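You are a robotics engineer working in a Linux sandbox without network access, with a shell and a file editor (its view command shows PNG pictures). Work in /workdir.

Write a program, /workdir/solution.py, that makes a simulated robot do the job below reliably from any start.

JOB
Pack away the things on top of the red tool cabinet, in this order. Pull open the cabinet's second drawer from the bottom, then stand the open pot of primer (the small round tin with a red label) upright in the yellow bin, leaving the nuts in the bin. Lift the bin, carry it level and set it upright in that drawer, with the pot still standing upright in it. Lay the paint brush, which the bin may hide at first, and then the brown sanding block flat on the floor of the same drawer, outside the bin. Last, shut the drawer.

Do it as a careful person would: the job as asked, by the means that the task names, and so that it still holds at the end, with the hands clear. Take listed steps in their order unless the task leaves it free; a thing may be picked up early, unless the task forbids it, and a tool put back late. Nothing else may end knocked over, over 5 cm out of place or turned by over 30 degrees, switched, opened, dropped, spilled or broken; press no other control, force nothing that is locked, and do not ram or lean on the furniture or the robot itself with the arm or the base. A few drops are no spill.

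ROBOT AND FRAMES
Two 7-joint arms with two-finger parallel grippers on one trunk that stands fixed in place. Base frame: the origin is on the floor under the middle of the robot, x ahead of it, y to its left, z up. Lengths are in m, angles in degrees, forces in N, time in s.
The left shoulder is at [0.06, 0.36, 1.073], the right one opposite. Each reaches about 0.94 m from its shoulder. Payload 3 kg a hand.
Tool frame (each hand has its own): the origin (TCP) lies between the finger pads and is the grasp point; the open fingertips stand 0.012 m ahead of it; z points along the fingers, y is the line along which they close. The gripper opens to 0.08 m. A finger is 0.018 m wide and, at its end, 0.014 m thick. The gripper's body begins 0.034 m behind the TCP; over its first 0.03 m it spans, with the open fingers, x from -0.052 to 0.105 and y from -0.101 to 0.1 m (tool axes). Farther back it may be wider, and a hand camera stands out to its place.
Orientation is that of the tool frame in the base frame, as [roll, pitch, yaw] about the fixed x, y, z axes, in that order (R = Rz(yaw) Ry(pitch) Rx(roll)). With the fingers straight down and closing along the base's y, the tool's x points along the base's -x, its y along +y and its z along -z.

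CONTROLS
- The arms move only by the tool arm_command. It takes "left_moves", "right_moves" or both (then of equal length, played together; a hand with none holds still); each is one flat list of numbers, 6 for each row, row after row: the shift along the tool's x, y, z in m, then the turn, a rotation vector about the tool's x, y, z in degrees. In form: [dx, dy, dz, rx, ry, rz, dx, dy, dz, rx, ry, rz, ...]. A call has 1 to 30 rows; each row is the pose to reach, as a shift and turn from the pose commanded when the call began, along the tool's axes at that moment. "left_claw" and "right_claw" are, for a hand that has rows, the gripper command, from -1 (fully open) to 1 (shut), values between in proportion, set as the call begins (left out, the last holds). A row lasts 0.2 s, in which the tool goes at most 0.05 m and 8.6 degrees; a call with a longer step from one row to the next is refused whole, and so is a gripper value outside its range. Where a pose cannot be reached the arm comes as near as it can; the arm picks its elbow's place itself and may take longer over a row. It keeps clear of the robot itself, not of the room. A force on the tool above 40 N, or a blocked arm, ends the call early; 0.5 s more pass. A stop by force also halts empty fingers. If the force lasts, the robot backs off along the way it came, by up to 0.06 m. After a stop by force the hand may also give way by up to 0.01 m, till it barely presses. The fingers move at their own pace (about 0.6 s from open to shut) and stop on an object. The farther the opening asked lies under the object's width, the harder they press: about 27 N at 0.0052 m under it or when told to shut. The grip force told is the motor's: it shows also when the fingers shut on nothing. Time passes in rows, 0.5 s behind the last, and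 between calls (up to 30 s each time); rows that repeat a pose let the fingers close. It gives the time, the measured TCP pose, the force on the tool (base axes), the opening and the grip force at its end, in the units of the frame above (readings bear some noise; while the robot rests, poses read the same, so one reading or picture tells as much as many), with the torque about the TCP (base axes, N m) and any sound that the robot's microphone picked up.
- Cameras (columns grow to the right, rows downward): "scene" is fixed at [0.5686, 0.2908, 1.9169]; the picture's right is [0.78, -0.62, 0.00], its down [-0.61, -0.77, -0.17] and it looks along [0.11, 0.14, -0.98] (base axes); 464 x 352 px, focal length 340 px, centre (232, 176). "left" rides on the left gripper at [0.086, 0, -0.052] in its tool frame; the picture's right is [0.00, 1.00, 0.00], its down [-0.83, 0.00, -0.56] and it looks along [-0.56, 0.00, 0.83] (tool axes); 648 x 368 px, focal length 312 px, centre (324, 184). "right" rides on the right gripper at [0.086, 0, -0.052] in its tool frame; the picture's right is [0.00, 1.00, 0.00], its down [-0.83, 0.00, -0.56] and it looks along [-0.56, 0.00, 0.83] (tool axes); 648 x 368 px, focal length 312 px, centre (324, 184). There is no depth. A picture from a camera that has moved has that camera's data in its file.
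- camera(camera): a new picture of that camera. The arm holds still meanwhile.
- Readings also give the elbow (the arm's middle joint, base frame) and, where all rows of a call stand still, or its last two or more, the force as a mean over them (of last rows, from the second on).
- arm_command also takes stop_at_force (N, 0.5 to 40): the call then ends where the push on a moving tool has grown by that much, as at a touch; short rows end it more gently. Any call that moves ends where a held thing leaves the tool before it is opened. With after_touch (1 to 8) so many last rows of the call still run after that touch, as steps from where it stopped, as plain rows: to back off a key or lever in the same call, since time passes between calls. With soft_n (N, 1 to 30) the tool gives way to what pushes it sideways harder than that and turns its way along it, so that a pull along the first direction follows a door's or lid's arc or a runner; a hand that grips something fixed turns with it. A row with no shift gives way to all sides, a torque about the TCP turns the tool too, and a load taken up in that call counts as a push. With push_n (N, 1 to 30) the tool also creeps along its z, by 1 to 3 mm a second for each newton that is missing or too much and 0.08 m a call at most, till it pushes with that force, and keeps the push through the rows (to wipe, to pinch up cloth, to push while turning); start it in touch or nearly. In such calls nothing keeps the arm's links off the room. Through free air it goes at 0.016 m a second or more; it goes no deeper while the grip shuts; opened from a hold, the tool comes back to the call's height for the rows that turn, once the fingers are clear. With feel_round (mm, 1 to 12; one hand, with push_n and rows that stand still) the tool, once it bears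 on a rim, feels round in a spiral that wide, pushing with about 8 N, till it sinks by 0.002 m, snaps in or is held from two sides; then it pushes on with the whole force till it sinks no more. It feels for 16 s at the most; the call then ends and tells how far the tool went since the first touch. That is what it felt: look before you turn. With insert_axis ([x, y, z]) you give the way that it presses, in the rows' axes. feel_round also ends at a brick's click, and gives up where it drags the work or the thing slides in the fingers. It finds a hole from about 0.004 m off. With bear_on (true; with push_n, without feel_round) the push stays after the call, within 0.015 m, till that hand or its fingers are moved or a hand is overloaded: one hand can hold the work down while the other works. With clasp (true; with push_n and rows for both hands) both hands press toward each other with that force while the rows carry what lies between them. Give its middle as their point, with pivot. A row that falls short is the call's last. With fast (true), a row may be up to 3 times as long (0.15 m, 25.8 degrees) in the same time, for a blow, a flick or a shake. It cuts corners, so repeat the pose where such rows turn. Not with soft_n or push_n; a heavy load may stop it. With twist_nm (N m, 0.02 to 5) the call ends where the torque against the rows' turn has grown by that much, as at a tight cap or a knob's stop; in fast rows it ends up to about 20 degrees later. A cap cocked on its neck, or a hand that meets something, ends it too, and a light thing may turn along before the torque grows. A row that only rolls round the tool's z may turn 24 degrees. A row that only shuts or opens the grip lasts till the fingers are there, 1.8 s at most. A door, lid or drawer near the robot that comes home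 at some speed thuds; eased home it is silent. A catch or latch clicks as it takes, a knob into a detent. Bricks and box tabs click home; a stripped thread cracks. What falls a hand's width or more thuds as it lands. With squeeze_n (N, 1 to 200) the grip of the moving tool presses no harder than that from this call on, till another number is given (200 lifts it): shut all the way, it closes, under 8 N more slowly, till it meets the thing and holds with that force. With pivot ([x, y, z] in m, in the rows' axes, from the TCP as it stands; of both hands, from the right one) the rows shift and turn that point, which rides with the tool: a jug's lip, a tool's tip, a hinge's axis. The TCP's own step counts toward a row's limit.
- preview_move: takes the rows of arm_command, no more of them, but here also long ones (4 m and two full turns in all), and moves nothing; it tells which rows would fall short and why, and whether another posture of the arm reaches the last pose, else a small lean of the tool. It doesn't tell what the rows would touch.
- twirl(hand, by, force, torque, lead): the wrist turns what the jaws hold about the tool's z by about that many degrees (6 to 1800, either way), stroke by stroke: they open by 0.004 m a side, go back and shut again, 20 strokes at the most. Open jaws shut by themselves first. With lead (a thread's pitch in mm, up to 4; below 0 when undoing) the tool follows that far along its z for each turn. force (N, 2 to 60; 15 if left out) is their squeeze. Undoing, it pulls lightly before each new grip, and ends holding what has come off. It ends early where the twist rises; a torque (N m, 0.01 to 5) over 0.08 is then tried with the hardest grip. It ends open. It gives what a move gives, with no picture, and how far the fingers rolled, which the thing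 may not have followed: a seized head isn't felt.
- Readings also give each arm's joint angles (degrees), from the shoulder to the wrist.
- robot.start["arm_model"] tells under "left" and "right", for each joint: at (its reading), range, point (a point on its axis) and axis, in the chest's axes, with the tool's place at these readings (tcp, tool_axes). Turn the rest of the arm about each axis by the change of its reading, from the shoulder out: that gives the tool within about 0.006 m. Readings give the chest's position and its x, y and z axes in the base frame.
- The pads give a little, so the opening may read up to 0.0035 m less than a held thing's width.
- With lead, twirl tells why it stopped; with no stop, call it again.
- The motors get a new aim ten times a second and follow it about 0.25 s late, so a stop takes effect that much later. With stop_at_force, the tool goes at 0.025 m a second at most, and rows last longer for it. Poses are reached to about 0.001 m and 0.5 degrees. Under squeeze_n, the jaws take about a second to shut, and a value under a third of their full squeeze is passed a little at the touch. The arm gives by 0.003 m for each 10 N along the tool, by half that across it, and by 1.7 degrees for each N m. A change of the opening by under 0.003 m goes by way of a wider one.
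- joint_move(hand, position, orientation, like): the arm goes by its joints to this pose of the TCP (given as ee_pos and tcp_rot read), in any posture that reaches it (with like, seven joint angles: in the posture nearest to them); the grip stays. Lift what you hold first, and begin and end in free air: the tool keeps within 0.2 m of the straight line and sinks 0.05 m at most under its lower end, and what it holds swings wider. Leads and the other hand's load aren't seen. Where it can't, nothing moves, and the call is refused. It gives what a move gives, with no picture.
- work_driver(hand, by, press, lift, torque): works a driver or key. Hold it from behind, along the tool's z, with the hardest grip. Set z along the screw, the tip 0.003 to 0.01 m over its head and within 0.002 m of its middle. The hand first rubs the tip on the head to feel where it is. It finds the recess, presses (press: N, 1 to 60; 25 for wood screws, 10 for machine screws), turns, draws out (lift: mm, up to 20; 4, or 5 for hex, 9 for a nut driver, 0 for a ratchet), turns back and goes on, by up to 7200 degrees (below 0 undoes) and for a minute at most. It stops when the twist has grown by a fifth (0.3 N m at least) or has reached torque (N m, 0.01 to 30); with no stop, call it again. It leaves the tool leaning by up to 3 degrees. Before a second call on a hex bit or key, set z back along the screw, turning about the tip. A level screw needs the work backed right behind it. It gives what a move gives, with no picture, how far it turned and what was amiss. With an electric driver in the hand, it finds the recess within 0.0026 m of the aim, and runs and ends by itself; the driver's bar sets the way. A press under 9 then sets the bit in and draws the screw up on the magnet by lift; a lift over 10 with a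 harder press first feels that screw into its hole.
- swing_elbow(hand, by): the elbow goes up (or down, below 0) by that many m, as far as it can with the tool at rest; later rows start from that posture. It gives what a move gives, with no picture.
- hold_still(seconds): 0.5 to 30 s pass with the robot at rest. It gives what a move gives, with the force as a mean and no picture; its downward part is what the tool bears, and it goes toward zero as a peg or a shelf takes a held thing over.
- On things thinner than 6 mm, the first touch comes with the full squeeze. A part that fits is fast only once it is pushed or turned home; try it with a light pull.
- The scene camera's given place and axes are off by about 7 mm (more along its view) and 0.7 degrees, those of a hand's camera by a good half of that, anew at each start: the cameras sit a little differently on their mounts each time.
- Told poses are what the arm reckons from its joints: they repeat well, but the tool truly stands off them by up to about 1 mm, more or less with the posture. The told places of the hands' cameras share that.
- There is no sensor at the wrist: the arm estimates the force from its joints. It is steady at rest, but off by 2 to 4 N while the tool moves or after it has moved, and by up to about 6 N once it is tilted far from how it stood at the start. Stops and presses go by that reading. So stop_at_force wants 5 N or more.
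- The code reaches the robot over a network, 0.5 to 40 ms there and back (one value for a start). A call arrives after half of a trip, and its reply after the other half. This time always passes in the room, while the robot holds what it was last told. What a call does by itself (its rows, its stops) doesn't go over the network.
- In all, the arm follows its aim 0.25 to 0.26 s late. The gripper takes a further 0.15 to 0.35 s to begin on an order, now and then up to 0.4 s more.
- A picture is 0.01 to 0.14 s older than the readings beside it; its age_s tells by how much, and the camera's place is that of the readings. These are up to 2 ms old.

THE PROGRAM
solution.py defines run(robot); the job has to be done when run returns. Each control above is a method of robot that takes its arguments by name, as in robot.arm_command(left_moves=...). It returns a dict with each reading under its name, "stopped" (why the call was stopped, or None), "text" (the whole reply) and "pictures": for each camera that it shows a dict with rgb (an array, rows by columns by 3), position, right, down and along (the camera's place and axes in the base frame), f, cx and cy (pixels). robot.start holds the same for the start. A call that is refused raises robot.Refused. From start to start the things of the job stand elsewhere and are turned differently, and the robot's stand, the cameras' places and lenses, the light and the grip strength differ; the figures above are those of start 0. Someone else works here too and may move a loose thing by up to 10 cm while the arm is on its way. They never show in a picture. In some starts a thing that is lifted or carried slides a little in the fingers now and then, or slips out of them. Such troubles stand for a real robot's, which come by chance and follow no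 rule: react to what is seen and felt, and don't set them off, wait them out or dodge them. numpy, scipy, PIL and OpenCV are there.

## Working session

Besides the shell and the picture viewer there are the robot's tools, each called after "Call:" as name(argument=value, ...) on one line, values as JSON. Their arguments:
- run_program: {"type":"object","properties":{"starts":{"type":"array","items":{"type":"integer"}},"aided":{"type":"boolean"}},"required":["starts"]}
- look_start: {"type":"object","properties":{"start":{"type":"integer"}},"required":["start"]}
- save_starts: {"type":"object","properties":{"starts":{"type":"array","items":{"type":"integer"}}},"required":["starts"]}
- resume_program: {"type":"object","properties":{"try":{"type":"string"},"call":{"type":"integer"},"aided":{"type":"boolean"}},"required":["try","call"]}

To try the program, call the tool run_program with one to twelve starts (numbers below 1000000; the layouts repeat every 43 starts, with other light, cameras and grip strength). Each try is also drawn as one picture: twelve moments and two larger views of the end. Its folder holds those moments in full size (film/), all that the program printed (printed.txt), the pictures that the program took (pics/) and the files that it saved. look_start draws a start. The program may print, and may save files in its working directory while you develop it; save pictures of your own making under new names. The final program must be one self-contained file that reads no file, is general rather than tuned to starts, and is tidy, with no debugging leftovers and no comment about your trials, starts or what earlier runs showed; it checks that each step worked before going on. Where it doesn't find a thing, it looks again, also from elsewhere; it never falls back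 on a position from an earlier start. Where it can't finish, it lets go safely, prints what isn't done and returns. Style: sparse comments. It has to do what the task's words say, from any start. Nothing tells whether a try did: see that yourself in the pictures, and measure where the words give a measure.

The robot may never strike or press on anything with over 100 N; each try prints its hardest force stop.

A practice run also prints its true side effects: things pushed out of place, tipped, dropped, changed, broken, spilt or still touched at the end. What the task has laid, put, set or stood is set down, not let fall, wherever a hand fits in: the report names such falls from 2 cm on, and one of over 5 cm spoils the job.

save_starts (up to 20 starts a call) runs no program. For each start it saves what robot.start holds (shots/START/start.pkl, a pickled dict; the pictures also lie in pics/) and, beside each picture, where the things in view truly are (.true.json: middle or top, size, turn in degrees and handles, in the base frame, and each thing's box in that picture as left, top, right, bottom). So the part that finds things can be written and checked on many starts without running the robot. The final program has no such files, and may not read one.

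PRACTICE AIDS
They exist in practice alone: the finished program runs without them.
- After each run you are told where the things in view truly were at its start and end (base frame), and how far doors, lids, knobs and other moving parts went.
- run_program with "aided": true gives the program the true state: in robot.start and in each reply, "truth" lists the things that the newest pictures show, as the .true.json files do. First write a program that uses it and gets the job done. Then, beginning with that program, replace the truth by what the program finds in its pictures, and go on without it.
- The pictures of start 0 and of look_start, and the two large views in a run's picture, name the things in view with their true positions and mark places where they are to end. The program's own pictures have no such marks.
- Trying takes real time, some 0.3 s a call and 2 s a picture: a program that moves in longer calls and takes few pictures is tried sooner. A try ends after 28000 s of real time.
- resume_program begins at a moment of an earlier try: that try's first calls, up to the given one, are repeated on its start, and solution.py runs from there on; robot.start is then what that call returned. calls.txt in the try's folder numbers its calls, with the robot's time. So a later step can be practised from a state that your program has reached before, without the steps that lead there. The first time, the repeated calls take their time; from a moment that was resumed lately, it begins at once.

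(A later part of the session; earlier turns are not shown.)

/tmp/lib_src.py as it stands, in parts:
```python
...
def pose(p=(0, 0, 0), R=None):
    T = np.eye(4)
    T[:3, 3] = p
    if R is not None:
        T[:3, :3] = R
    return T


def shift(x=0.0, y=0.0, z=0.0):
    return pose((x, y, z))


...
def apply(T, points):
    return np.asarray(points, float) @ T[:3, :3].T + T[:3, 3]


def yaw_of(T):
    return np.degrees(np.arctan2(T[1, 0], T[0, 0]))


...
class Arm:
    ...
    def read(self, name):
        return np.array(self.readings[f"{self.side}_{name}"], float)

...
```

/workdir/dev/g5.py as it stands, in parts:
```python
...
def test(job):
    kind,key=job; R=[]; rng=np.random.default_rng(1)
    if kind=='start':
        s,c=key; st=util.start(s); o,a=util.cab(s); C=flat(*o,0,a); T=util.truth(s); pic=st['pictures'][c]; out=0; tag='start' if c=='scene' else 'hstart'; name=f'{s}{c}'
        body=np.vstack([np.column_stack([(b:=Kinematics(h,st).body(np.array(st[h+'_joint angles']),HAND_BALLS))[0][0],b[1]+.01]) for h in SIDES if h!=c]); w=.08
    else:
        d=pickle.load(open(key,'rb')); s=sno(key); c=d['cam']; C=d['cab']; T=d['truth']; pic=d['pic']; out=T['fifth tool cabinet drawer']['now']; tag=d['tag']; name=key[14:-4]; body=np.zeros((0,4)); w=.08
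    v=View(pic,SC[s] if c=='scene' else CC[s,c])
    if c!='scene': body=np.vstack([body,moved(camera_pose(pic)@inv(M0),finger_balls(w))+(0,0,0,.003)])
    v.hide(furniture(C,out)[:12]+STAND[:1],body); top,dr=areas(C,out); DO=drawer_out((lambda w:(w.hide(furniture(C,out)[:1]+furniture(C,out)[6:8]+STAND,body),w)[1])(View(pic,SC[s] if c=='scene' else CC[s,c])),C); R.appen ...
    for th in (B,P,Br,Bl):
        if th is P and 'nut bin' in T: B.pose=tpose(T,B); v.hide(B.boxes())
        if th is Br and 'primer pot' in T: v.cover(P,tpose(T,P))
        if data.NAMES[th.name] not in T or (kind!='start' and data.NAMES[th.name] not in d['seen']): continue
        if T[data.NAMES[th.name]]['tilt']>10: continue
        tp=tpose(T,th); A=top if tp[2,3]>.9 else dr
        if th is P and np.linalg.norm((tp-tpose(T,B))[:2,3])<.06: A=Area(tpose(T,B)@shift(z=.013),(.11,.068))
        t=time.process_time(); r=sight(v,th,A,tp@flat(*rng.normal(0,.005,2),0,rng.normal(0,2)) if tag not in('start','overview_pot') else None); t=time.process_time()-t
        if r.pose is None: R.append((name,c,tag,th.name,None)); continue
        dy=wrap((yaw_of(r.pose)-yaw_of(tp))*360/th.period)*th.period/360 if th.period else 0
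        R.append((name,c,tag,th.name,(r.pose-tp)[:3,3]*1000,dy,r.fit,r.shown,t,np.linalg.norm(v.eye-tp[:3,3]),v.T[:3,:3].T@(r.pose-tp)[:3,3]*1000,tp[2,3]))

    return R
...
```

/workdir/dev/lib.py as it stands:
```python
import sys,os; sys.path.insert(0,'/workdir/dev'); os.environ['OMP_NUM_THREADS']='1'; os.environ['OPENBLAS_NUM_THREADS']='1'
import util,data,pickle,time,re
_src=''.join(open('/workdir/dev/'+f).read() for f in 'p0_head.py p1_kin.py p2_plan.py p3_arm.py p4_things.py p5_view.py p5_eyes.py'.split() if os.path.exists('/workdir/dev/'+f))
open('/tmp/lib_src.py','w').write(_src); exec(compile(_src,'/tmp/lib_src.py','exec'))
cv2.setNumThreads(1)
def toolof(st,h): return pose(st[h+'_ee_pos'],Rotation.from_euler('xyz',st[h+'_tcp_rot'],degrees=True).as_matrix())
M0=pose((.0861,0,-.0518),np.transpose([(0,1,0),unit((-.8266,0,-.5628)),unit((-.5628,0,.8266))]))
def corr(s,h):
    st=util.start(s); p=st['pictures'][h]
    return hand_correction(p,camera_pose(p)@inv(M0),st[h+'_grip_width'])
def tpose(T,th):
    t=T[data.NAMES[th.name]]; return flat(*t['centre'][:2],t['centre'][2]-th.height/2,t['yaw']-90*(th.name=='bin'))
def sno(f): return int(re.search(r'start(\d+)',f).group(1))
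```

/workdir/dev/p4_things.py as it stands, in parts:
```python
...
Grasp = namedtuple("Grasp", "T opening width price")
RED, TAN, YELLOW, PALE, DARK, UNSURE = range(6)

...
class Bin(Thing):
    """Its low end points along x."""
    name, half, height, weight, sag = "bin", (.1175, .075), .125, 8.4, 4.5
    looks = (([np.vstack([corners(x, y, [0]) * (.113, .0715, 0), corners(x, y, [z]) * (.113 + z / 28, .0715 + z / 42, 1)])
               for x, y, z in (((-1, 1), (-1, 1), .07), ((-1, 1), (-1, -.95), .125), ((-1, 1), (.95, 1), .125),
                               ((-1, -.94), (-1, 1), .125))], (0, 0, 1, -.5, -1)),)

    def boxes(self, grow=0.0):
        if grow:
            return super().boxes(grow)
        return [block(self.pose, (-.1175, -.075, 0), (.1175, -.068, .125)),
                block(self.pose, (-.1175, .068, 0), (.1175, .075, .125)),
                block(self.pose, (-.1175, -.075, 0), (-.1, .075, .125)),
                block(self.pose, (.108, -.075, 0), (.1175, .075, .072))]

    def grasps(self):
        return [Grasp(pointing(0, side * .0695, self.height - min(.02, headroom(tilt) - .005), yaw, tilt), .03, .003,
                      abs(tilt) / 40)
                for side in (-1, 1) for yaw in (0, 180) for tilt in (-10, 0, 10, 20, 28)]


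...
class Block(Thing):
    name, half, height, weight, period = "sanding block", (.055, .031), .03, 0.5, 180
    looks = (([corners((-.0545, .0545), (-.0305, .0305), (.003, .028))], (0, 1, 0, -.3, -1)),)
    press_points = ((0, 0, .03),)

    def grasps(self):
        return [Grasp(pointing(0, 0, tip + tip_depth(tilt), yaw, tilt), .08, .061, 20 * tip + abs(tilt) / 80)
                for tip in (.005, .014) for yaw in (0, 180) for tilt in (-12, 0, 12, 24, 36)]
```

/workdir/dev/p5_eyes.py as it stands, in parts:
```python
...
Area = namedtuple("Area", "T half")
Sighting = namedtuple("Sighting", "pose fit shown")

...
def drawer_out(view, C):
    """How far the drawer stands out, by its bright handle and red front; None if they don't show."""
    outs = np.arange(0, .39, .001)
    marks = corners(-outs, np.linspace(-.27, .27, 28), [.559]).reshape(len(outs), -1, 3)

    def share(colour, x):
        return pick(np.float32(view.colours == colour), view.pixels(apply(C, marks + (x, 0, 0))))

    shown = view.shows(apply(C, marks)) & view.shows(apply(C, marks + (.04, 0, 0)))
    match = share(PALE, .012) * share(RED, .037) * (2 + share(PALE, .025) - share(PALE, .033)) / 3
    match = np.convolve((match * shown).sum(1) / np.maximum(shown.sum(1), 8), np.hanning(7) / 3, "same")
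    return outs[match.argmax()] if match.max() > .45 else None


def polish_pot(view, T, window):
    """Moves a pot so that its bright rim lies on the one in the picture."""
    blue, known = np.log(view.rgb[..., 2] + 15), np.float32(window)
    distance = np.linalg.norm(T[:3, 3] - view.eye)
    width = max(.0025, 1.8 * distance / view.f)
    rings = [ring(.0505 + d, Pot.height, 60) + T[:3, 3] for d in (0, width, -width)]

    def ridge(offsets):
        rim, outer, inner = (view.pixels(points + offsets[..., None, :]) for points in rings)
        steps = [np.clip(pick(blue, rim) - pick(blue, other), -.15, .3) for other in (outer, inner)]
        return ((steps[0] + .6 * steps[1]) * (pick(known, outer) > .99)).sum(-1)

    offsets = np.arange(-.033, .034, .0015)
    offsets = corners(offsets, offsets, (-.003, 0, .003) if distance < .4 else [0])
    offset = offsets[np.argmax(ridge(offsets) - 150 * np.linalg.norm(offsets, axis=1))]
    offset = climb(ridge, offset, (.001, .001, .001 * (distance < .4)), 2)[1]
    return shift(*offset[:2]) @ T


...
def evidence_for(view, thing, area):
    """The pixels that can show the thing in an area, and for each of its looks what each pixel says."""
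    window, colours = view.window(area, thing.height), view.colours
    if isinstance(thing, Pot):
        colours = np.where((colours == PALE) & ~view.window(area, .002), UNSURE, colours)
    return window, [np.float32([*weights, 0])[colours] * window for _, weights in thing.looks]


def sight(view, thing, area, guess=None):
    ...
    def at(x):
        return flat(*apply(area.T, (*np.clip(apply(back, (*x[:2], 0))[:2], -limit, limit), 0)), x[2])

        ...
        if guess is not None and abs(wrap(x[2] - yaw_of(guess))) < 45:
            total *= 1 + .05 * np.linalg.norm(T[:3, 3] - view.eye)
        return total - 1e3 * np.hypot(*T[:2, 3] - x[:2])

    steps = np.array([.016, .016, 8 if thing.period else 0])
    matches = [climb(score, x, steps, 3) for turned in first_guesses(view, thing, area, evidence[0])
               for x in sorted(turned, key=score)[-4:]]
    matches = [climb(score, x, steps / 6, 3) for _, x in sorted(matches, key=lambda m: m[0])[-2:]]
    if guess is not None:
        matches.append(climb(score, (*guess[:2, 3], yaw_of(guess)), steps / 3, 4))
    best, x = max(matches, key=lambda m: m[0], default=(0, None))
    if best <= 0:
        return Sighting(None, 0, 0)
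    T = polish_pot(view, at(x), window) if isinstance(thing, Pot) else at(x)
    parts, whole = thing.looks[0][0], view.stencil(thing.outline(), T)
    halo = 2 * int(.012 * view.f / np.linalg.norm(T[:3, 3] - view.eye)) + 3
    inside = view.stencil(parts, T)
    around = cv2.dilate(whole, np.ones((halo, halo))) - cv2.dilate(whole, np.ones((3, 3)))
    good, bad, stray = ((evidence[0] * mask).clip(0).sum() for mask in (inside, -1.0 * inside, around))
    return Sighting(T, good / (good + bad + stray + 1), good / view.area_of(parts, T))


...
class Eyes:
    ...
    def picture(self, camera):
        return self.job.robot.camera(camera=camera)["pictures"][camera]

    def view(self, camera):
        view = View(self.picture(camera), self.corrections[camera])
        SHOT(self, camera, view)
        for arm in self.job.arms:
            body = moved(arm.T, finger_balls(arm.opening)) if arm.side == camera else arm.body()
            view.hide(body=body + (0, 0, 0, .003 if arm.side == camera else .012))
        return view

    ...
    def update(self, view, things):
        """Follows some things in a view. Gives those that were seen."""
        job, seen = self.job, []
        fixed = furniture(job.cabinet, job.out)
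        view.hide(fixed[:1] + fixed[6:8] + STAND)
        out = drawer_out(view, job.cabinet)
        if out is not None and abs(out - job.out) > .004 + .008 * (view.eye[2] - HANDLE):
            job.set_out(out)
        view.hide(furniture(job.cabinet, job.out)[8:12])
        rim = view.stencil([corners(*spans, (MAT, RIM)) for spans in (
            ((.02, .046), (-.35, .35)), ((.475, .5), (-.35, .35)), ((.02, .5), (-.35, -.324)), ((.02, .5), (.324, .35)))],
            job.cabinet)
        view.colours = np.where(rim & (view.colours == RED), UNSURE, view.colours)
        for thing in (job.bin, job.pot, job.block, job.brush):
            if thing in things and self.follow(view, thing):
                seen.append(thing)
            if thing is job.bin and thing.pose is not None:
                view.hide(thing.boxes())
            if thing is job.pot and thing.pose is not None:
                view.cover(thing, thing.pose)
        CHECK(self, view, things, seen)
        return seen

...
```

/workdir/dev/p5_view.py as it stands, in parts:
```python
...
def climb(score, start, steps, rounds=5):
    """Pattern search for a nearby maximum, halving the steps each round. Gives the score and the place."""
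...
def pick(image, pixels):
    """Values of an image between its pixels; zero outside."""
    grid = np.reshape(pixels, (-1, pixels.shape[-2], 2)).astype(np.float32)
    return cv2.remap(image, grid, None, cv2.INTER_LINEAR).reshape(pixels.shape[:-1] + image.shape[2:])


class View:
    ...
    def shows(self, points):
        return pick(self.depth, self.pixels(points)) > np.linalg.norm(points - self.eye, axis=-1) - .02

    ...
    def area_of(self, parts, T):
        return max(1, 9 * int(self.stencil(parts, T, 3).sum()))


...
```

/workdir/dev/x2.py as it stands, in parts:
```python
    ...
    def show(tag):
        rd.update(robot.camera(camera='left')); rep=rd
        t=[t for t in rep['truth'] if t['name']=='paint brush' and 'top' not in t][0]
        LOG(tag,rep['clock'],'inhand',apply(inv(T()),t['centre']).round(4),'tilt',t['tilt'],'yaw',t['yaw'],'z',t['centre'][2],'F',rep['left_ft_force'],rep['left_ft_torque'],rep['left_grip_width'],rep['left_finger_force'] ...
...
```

```bash
cd /workdir/dev; python3 - <<'E'
s=open('p5_eyes.py').read()
s=s.replace('''by its bright handle and red front; None if they don't show."""
    outs = np.arange(0, .39, .001)''','''by its bright handle, red front and dark inside; None if they don't show."""
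    outs = np.arange(.06, .39, .001)''')
s=s.replace("view.shows(apply(C, marks + (.04, 0, 0)))","view.shows(apply(C, marks + (.065, 0, 0)))")
s=s.replace("match = share(PALE, .012) * share(RED, .037) * (2 + share(PALE, .025) - share(PALE, .033)) / 3\n","match = share(PALE, .012) * share(RED, .037) * share(DARK, .065)\n    match *= (2 + share(PALE, .025) - share(PALE, .033)) / 3\n")
s=s.replace("match.max() > .45","match.max() > .35")
s=s.replace('''    """Moves a pot so that its bright rim lies on the one in the picture."""''','''    """Moves a pot so that its bright rim lies on the one in the picture. Gives how clear that is, and the pose."""''')
s=s.replace("(pick(known, outer) > .99)).sum(-1)","(pick(known, outer) > .99)).mean(-1)").replace("- 150 * np.linalg","- 2 * np.linalg")
s=s.replace('''    offset = climb(ridge, offset, (.001, .001, .001 * (distance < .4)), 2)[1]
    return shift(*offset[:2]) @ T''','''    clear, offset = climb(ridge, offset, (.001, .001, .001 * (distance < .4)), 2)
    return clear, shift(*offset[:2]) @ T''')
s=s.replace('''    T = polish_pot(view, at(x), window) if isinstance(thing, Pot) else at(x)
''','''    clear, T = 1, at(x)
    if isinstance(thing, Pot):
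        clear, T = max((polish_pot(view, at(x), window) for x in [x] + guesses), key=lambda m: m[0])
''')
s=s.replace('''    if guess is not None:
        matches.append(climb(score, (*guess[:2, 3], yaw_of(guess)), steps / 3, 4))
''','''    guesses = [] if guess is None else [(*guess[:2, 3], yaw_of(guess))]
    matches += [climb(score, x, steps / 3, 4) for x in guesses]
''')
s=s.replace("return Sighting(T, good / (good + bad + stray + 1), good / view.area_of(parts, T))","return Sighting(T, good / (good + bad + stray + 1), good / view.area_of(parts, T), clear)").replace('"pose fit shown"','"pose fit shown clear"').replace("Sighting(None, 0, 0)","Sighting(None, 0, 0, 0)")
s=s.replace("np.float32([*weights, 0])[colours]","np.float32([*weights, min(weights[RED], 0), 0])[colours]")
s=s.replace("(view.colours == RED), UNSURE, view.colours)","(view.colours == RED), CABINET, view.colours)")
open('p5_eyes.py','w').write(s)
s=open('p4_things.py').read()
s=s.replace("RED, TAN, YELLOW, PALE, DARK, UNSURE = range(6)","RED, TAN, YELLOW, PALE, DARK, CABINET, UNSURE = range(7)").replace("(0, 0, 1, -.5, -1)","(-.25, -.25, 1, -.5, -1)").replace("(0, 1, 0, -.3, -1)","(-.5, 1, 0, -.3, -1)")
open('p4_things.py','w').write(s)
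s=open('g5.py').read()
s=s.replace("UNSURE","CABINET").replace("*1000,tp[2,3]))","*1000,tp[2,3],r.clear))")
open('g5.py','w').write(s)
E
cat >> g6.py <<'E'
for tag in ('start','hstart','survey','hover','overview','indrawer'):
    P=[r for r in R if r[3]=='pot' and r[4] is not None and r[2].startswith(tag) and r[6]>.6 and r[7]>.18]
    print(tag,'good',np.sort([r[12] for r in P if np.hypot(*r[4][:2])<12])[:8].round(2),'bad',np.sort([r[12] for r in P if np.hypot(*r[4][:2])>=12])[-8:].round(2))
E
time python3 g5.py; python3 g6.py | grep -v "^BAD [0-9]*scene bin"; grep -h SURVEY ../runs/018_start*/printed.txt | awk '{print $3,$5}' | uniq | awk '{printf "%s/%s  ",$1,$2}'
```

```text
OUT [('17left', np.float64(0.10900000000000004), 0), ('27right', np.float64(0.10100000000000003), 0), ('28left', np.float64(0.09800000000000003), 0), ('30left', np.float64(0.10300000000000004), 0), ('49right', np.float64(0.09800000000000003), 0), ('art0/d057_scene_survey', np.float64(0.35500000000000026), 0.369), ('art0/d089_scene_survey', np.float64(0.35600000000000026), 0.369), ('art0/d118_scene_survey', np.float64(0.35500000000000026), 0.369), ('art0/d150_scene_survey', np.float64(0.35500000000000026), 0.369), ('art0/d172_scene_survey', np.float64(0.35000000000000026), 0.369), ('art0/d209_scene_survey', np.float64(0.35400000000000026), 0.369), ('art0/d242_scene_survey', np.float64(0.35400000000000026), 0.369)] none: [('d247_left_indrawer_pot', 0.369), ('d319_left_indrawer_pot', 0.3745), ('246_right_indrawer_pot', 0.369), ('233_right_indrawer_pot', 0.3706)] [-0.019  -0.0137 -0.0064 -0.001   0.109 ]
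('bin', 'hover') 3/20 err 2.7 max 4.3 yaw 0.3 max 1.3 fit 0.99 min 0.95 shown 0.29 t 0.3 cam [ 0.6 -1.7 -1.3]
('bin', 'hover*') 9/9 err 2.3 max 4.1 yaw 0.3 max 1.0 fit 0.86 min 0.84 shown 0.39 t 0.4 cam [-0.6  1.2  0.2]
('bin', 'hstart') 100/120 err 2.4 max 7.5 yaw 0.3 max 2.3 fit 0.99 min 0.92 shown 0.68 t 0.3 cam [ 0.3 -0.9 -1.2]
('bin', 'indrawer-dr') 3/3 err 2.6 max 3.9 yaw 0.0 max 0.7 fit 0.90 min 0.90 shown 0.79 t 0.3 cam [-0.6 -1.9  0.2]
('bin', 'overview') 6/6 err 3.8 max 5.3 yaw 0.3 max 0.7 fit 0.96 min 0.96 shown 0.92 t 0.3 cam [-0.2 -3.3 -0.5]
('bin', 'start') 60/60 err 2.1 max 15.7 yaw 0.8 max 180.0 fit 0.97 min 0.93 shown 0.89 t 0.2 cam [ 0.6 -0.7 -0.3]
('bin', 'survey') 32/35 err 1.8 max 4.3 yaw 0.7 max 2.0 fit 0.96 min 0.88 shown 0.89 t 0.2 cam [-0.4 -0.3 -0.4]
('bin', 'survey-dr') 19/19 err 2.0 max 4.8 yaw 0.7 max 1.3 fit 0.80 min 0.72 shown 0.62 t 0.3 cam [1.1 0.6 0.3]
('brush', 'hover') 6/21 err 7.8 max 335.1 yaw 1.4 max 15.0 fit 0.94 min 0.90 shown 0.26 t 0.2 cam [-1.5  6.3  3.7]
('brush', 'hover*') 8/8 err 1.8 max 6.3 yaw 0.4 max 0.7 fit 0.96 min 0.92 shown 0.79 t 0.2 cam [-0.7  0.7 -0.3]
('brush', 'hstart') 32/120 err 5.2 max 14.6 yaw 1.0 max 5.0 fit 0.98 min 0.90 shown 0.76 t 0.2 cam [-0.2 -0.2 -0.7]
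('brush', 'indrawer-dr') 3/3 err 5.5 max 7.3 yaw 0.7 max 0.7 fit 0.98 min 0.97 shown 0.89 t 0.3 cam [-1.1 -4.4 -0.5]
('brush', 'overview') 6/6 err 4.5 max 9.0 yaw 0.7 max 1.0 fit 0.98 min 0.93 shown 0.88 t 0.2 cam [-0.6 -2.1 -0.5]
('brush', 'start') 58/60 err 3.2 max 7.4 yaw 0.7 max 3.0 fit 0.99 min 0.96 shown 0.76 t 0.1 cam [-1.  -1.3 -0.2]
('brush', 'survey') 40/41 err 3.4 max 7.8 yaw 0.7 max 2.0 fit 0.99 min 0.97 shown 0.77 t 0.1 cam [ 1.2 -0.4 -0.4]
('brush', 'survey-dr') 9/9 err 5.4 max 8.7 yaw 0.7 max 2.1 fit 0.99 min 0.98 shown 0.73 t 0.2 cam [ 0.5  2.8 -1.3]
('pot', 'hover') 9/20 err 1.7 max 2.7 yaw 0.0 max 0.0 fit 0.98 min 0.90 shown 0.86 t 0.5 cam [-0.3 -0.3 -0.8]
('pot', 'hover*') 9/9 err 0.8 max 4.0 yaw 0.0 max 0.0 fit 0.99 min 0.78 shown 0.92 t 0.5 cam [-0.2 -0.6 -0.3]
('pot', 'hstart') 32/120 err 2.6 max 130.0 yaw 0.0 max 0.0 fit 0.93 min 0.85 shown 0.66 t 0.4 cam [-0.2 -0.4 -0.3]
('pot', 'indrawer-dr') 3/3 err 4.7 max 8.0 yaw 0.0 max 0.0 fit 0.99 min 0.98 shown 0.94 t 0.3 cam [-1.  -1.6 -1.9]
('pot', 'overview') 6/6 err 3.2 max 5.1 yaw 0.0 max 0.0 fit 1.00 min 0.99 shown 0.77 t 0.3 cam [-0.4 -3.  -0. ]
('pot', 'start') 56/60 err 1.2 max 3.3 yaw 0.0 max 0.0 fit 0.99 min 0.96 shown 0.79 t 0.2 cam [-0.2 -0.9  0.3]
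('pot', 'survey') 32/34 err 1.7 max 3.1 yaw 0.0 max 0.0 fit 0.99 min 0.94 shown 0.84 t 0.2 cam [-0.1 -0.7  0.3]
('pot', 'survey-dr') 15/19 err 8.2 max 17.8 yaw 0.0 max 0.0 fit 0.91 min 0.87 shown 0.43 t 0.3 cam [-1.4  7.  -3.5]
('sanding block', 'hover') 12/33 err 1.9 max 7.4 yaw 0.4 max 5.1 fit 0.99 min 0.92 shown 0.80 t 0.2 cam [-0.   0.2  0. ]
('sanding block', 'hstart') 65/120 err 2.8 max 20.3 yaw 0.6 max 6.4 fit 0.97 min 0.85 shown 0.89 t 0.2 cam [-0.1  0.2  0.1]
('sanding block', 'indrawer-dr') 4/4 err 5.3 max 5.7 yaw 0.5 max 0.8 fit 0.91 min 0.81 shown 0.86 t 0.2 cam [-3.6 -0.   0. ]
('sanding block', 'overview') 6/6 err 2.4 max 7.7 yaw 1.0 max 2.0 fit 0.98 min 0.90 shown 0.92 t 0.1 cam [ 0.1 -1.  -0. ]
('sanding block', 'start') 53/60 err 2.9 max 6.9 yaw 1.0 max 5.3 fit 0.98 min 0.90 shown 0.84 t 0.1 cam [-1.2 -2.3  0.7]
('sanding block', 'survey') 47/49 err 2.4 max 4.2 yaw 0.7 max 2.4 fit 0.99 min 0.98 shown 0.88 t 0.1 cam [-0.4 -1.4  0.6]
('sanding block', 'survey-dr') 9/9 err 2.5 max 20.2 yaw 0.6 max 2.0 fit 0.98 min 0.75 shown 0.77 t 0.1 cam [-0.4  0.1 -0. ]
BAD 17left sanding block [19.  7.  0.] 0 fit 0.93 shown 0.61
BAD 41left brush [-14.   3.   0.] -0 fit 0.98 shown 0.77
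BAD 54right brush [12.  6.  0.] 1 fit 0.95 shown 0.60
BAD 57right pot [-127.  -30.    0.] 0 fit 0.98 shown 0.52
BAD 58left sanding block [ 6. 11.  0.] -4 fit 0.87 shown 0.77
BAD 017_start36/d213_scene_survey sanding block [-20.   3.   0.] -2 fit 0.75 shown 0.41
BAD 018_start0/d064_left_hover_pot brush [ 273. -195.    0.] -15 fit 0.90 shown 0.32
BAD 018_start14/d162_left_hover_bin brush [  5. -11.   0.] 1 fit 0.90 shown 0.21
BAD 018_start14/d180_left_hover_bin brush [  8. -12.   0.] 3 fit 0.93 shown 0.20
BAD 018_start2/d275_scene_survey pot [-18.  -0.   2.] 0 fit 0.92 shown 0.67
start good [0.15 0.19 0.22 0.24 0.25 0.25 0.26 0.26] bad [0.03 0.04 0.04 0.08]
hstart good [0.17 0.18 0.22 0.23 0.24 0.25 0.25 0.26] bad [0.01 0.03 0.06]
survey good [0.17 0.18 0.18 0.18 0.2  0.21 0.22 0.22] bad [0.17]
hover good [0.16 0.29 0.38 0.42 0.42 0.42 0.42 0.43] bad []
overview good [0.43 0.44 0.44 0.46 0.47 0.47] bad []
indrawer good [0.21 0.24 0.26] bad []
0.000/0.000  0.158/0.158  0.365/0.369  0.369/0.369  0.000/-0.000  0.000/0.000  0.159/0.159  0.365/0.370  0.370/0.370  0.370/0.374  0.374/0.374  0.000/-0.000  0.000/0.000  0.158/0.158  0.364/0.369  0.369/0.369  0.220/0.266  0.000/-0.000  0.000/0.000  0.159/0.159  0.365/0.368  0.368/0.368  0.000/0.000  0.159/0.159  0.366/0.371  0.371/0.371  0.220/0.359  0.220/0.263  0.000/-0.000  0.000/0.000  0.118/0.118  0.350/0.355  0.355/0.355  
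real	2m29.549s
user	4m35.796s
sys	0m15.997s
```

```bash
cd /workdir/dev; wc -l *.py mk.sh; cat mk.sh; cat p0_head.py p1_kin.py
```

```text
    43 aided.py
    47 base0.py
     4 data.py
    14 dbg.py
    13 e1.py
    12 e2.py
    32 e3.py
    20 e4.py
    22 e5.py
    54 expbase.py
     7 f4.py
    22 f5.py
    99 fake.py
    11 g1.py
    20 g2.py
     6 g3.py
     9 g4.py
    30 g5.py
    17 g6.py
     8 g7.py
    24 g8.py
    13 lib.py
    10 mont.py
    19 ov.py
   106 p0_head.py
   127 p1_kin.py
   188 p2_plan.py
   105 p3_arm.py
   132 p4_things.py
   278 p5_eyes.py
   143 p5_view.py
   321 p6_job.py
   257 p7_run.py
     9 pk.py
    15 reach.py
    18 rect.py
    23 summ.py
    24 t1.py
    18 t2.py
    17 t3.py
    22 t4.py
    16 t5.py
    11 t6.py
    11 t7.py
    31 util.py
     9 why.py
    19 x1.py
    19 x2.py
     1 mk.sh
  2476 total
cd /workdir/dev; cat p0_head.py p1_kin.py p2_plan.py p3_arm.py p4_things.py dbg.py aided.py p6_job.py p7_run.py > ../solution.py
"""Packs the things on the red tool cabinet into its second drawer from the bottom."""
import itertools
from collections import Counter, namedtuple

import cv2
import numpy as np
from scipy.optimize import least_squares, minimize
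from scipy.spatial.transform import Rotation

UP = np.array([0.0, 0.0, 1.0])
SIDES = ("left", "right")


# ---------------------------------------------------------------- geometry

def unit(v):
    v = np.asarray(v, float)
    return v / np.linalg.norm(v, axis=-1, keepdims=True)


def pose(p=(0, 0, 0), R=None):
    T = np.eye(4)
    T[:3, 3] = p
    if R is not None:
        T[:3, :3] = R
    return T


def shift(x=0.0, y=0.0, z=0.0):
    return pose((x, y, z))


def turn(axis, degrees):
    i, j = {"x": (1, 2), "y": (2, 0), "z": (0, 1)}[axis]
    c, s = np.cos(np.radians(degrees)), np.sin(np.radians(degrees))
    T = np.eye(4)
    T[i, i], T[i, j], T[j, i], T[j, j] = c, -s, s, c
    return T


def flat(x, y, z, yaw):
    return shift(x, y, z) @ turn("z", yaw)


def inv(T):
    return pose(-T[:3, :3].T @ T[:3, 3], T[:3, :3].T)


def apply(T, points):
    return np.asarray(points, float) @ T[:3, :3].T + T[:3, 3]


def yaw_of(T):
    return np.degrees(np.arctan2(T[1, 0], T[0, 0]))


def wrap(degrees):
    return (degrees + 180.0) % 360.0 - 180.0


def gap(A, B):
    """Distance and angle between two poses."""
    cos = (np.trace(A[:3, :3].T @ B[:3, :3]) - 1) / 2
    return np.linalg.norm(A[:3, 3] - B[:3, 3]), np.degrees(np.arccos(np.clip(cos, -1, 1)))


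def between(A, B, step=0.03, angle=6.0):
    """Poses on the straight way from A (left out) to B."""
    d, a = gap(A, B)
    n = int(max(1, np.ceil(d / step), np.ceil(a / angle)))
    w = Rotation.from_matrix(A[:3, :3].T @ B[:3, :3]).as_rotvec()
    return [pose(A[:3, 3] + (B[:3, 3] - A[:3, 3]) * k / n,
                 A[:3, :3] @ Rotation.from_rotvec(w * k / n).as_matrix()) for k in range(1, n + 1)]


def through(poses, step=0.03, angle=6.0):
    return [poses[0]] + [T for A, B in zip(poses, poses[1:]) for T in between(A, B, step, angle)]


def level_way(keys, step=0.03, angle=7.0):
    """Upright poses through keys (x, y, z, yaw); a turn may exceed half a circle."""
    poses = [flat(*keys[0])]
    for a, b in zip(np.array(keys), np.array(keys[1:])):
        n = int(np.ceil(max(np.linalg.norm(b[:3] - a[:3]) / step, abs(b[3] - a[3]) / angle) - 1e-6))
        poses += [flat(*key) for key in np.linspace(a, b, n + 1)[1:]]
    return poses


def balls(radius, *corners, counts):
    """A grid of balls (x, y, z, r) between two corners."""
    axes = [np.linspace(a, b, n) for a, b, n in zip(*corners, counts)]
    return np.array([(*p, radius) for p in itertools.product(*axes)])


def moved(T, body):
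    return np.column_stack([apply(T, body[:, :3]), body[:, 3]])


def pointing(x, y, z, yaw, tilt):
    """Fingers down, closing across `yaw`; a positive tilt raises the hand camera."""
    return flat(x, y, z, yaw) @ turn("y", 180 + tilt)


def camera_pose(picture):
    return pose(picture["position"], np.transpose([picture[k] for k in ("right", "down", "along")]))


# ---------------------------------------------------------------- the arms

LINKS = [(0, 0, 0), (0, 0, -1), (0, .316, 1), (.0825, 0, 1), (-.0825, .384, -1), (0, 0, 1), (.088, 0, 1)]
SIGN = np.array([1, 1, 1, -1, 1, -1, 1])
ZERO = np.array([0, 0, 0, 0, 0, 180, 45])
TOOL = shift(z=0.207) @ turn("z", 135)
MIRROR = np.diag([1.0, -1.0, 1.0, 1.0])
LINK_BALLS = [
    [(0, -.075, 0, .062), (0, -.03, 0, .064), (0, 0, -.11, .065), (0, 0, -.17, .065)],
    [(0, 0, .03, .064), (0, 0, .075, .062), (0, -.06, .025, .06), (0, -.12, 0, .06), (0, -.175, 0, .06)],
    [(0, 0, -.09, .062), (.03, .02, -.05, .06), (.082, .06, 0, .058), (.082, .025, 0, .058)],
    [(0, 0, .025, .058), (0, 0, .06, .058), (-.082, .1, 0, .06), (-.045, .055, .015, .06)],
    [(0, 0, -.22, .06), (0, .04, -.18, .052), (0, .075, -.135, .036), (0, .085, -.095, .036),
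     (0, .09, -.055, .04), (0, .082, 0, .052), (0, .035, 0, .052)],
    [(0, 0, -.005, .054), (.045, .02, 0, .052), (.088, .038, 0, .052), (.088, -.012, 0, .05)],
    [(0, 0, .075, .047), (.035, .035, .082, .028), (.052, .052, .085, .022)]]
HAND_BALLS = np.vstack([
    balls(.022, (0, -.08, -.056), (0, .08, -.056), counts=(1, 9, 1)),
    balls(.032, (0, -.072, -.086), (0, .072, -.086), counts=(1, 5, 1)),
    balls(.013, (-.042, -.009, -.055), (-.042, .009, -.072), counts=(1, 2, 2)),
    [(.094, 0, -.065, .021), (.066, 0, -.075, .012), (.045, 0, -.084, .012)]])
HAND_EDGES = np.vstack([
    balls(.006, (-.014, -.095, -.04), (.014, .095, -.04), counts=(2, 15, 1)),
    balls(.004, (-.048, -.014, -.048), (-.048, .014, -.048), counts=(1, 4, 1)),
    balls(.005, (.085, -.014, -.053), (.1, .014, -.058), counts=(2, 3, 1))])


def finger_balls(opening):
    y = opening / 2
    return np.array([(0, s * (y + dy), z, r) for s in (-1, 1)
                     for dy, z, r in ((.007, .003, .009), (.009, -.01, .011), (.014, -.026, .013))])


class Kinematics:
    """One arm, for batches of joint angles in degrees. The left arm mirrors the right one."""

    def __init__(self, side, start):
        model = start["arm_model"][side]
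        self.flip = MIRROR if side == "left" else np.eye(4)
        self.shoulder = np.add(start["chest position"], model["point"][0])
        self.low, self.high = np.transpose(model["range"])

    def frames(self, q):
        angles = np.radians(np.atleast_2d(q) * SIGN + ZERO)
        c, s = np.cos(angles)[..., None], np.sin(angles)[..., None]
        F = np.zeros((len(angles), 8, 4, 4))
        F[:, :, 3, 3] = 1
        x, y, z = self.flip[:3, :3]
        p = self.shoulder
        for i, (a, d, twist) in enumerate(LINKS):
            if twist:
                y, z = twist * z, -twist * y
            p = p + a * x + d * z
            x, y = c[:, i] * x + s[:, i] * y, c[:, i] * y - s[:, i] * x
            F[:, i, :3, 0], F[:, i, :3, 1], F[:, i, :3, 2], F[:, i, :3, 3] = x, y, z, p
        F[:, 7] = F[:, 6] @ TOOL @ self.flip
        return F

    def tool(self, q):
        return self.frames(q)[0, 7]

    def postures(self, T, count=48):
        """All postures that reach T, for a spread of angles of the last joint."""
        T = self.flip @ shift(*-self.shoulder) @ T @ self.flip @ inv(TOOL)
        q7 = np.radians(np.linspace(self.low[6] + 3, self.high[6] - 3, count) + ZERO[6])
        q7, branch = np.tile(q7, 2), np.repeat([1, -1], count)
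        c, s = np.cos(q7)[:, None], np.sin(q7)[:, None]
        x6, z6 = c * T[:3, 0] - s * T[:3, 1], s * T[:3, 0] + c * T[:3, 1]
        y6 = -T[:3, 2]
        w = .088 * x6 - T[:3, 3]
        upper, fore = np.hypot(.316, .0825), np.hypot(.384, .0825)
        with np.errstate(invalid="ignore", divide="ignore"):
            inner = np.arccos((upper ** 2 + fore ** 2 - (w * w).sum(1)) / (2 * upper * fore))
            q4 = inner - np.pi - np.arctan2(.0825, .316) - np.arctan2(.0825, .384)
            across = .0825 - .0825 * np.cos(q4) - .316 * np.sin(q4)
            along = .0825 * np.sin(q4) - .316 * np.cos(q4) - .384
            wx, wy = (w * x6).sum(1), w @ y6
            q6 = np.arctan2(wx, wy) + branch * np.arccos(along / np.hypot(wx, wy))
            q6 = (q6 + np.pi / 3) % (2 * np.pi) - np.pi / 3
            c, s = np.cos(q6)[:, None], np.sin(q6)[:, None]
            x5, z5, y5 = c * x6 - s * y6, s * x6 + c * y6, -z6
            q5 = -np.arctan2((w * y5).sum(1) / across, (w * x5).sum(1) / across)
        c, s = np.cos(q5)[:, None], np.sin(q5)[:, None]
        x4, z4 = c * x5 - s * y5, -s * x5 - c * y5
        c, s = np.cos(q4)[:, None], np.sin(q4)[:, None]
        x3, z3, y3 = c * x4 - s * z5, s * x4 + c * z5, -z4
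        found = []
        for k in (1, -1):
            q1 = np.arctan2(k * z3[:, 1], k * z3[:, 0])
            q3 = np.arctan2(k * y3[:, 2], -k * x3[:, 2])
            found.append(np.column_stack([q1, k * np.arccos(np.clip(z3[:, 2], -1, 1)), q3, q4, q5, q6, q7]))
        q = (np.degrees(np.vstack(found)) - ZERO) * SIGN
        return q[self.slack(q) > 2]

    def slack(self, q):
        return np.minimum(q - self.low, self.high - q).min(-1)

    def jacobian(self, F):
        axes = F[:, :7, :3, 2] * (SIGN * self.flip[1, 1])[:, None]
        J = np.concatenate([np.cross(axes, F[:, 7:, :3, 3] - F[:, :7, :3, 3]), 0.3 * axes], 2)
        return J.transpose(0, 2, 1)

    def settle(self, q, T, rounds=4):
        """Newton steps from the postures q to the pose T: the new postures, and which of them arrived."""
        for k in range(rounds + 1):
            F = self.frames(q)
            spin = np.cross(F[:, 7, :3, :3], T[:3, :3], axis=-2).sum(-1) / 2
            error = np.hstack([T[:3, 3] - F[:, 7, :3, 3], 0.3 * spin])
            if k == rounds:
                return q, np.linalg.norm(error, axis=1) < 4e-4
            J = self.jacobian(F)
            Jt = J.transpose(0, 2, 1)
            dq = np.degrees(Jt @ np.linalg.solve(J @ Jt + 2e-5 * np.eye(6), error[..., None]))[..., 0]
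            q = q + dq / np.maximum(1, np.abs(dq).max(1, keepdims=True) / 20)

    def self_motion(self, q):
        return np.linalg.svd(self.jacobian(self.frames(q)))[2][:, -1]

    def body(self, q, extra):
        """Centres of the balls of the arm's links and of the balls `extra` that ride with the tool."""
        F = self.frames(q)
        parts = [np.array(b) for b in LINK_BALLS] + [extra]
        centres = [(F[:, i, :3, :3] @ b[:, :3].T + F[:, i, :3, 3:]) for i, b in enumerate(parts)]
        link = np.concatenate([np.full(len(b), i) for i, b in enumerate(parts)])
        return np.concatenate(centres, 2).transpose(0, 2, 1), np.concatenate([b[:, 3] for b in parts]), link
```

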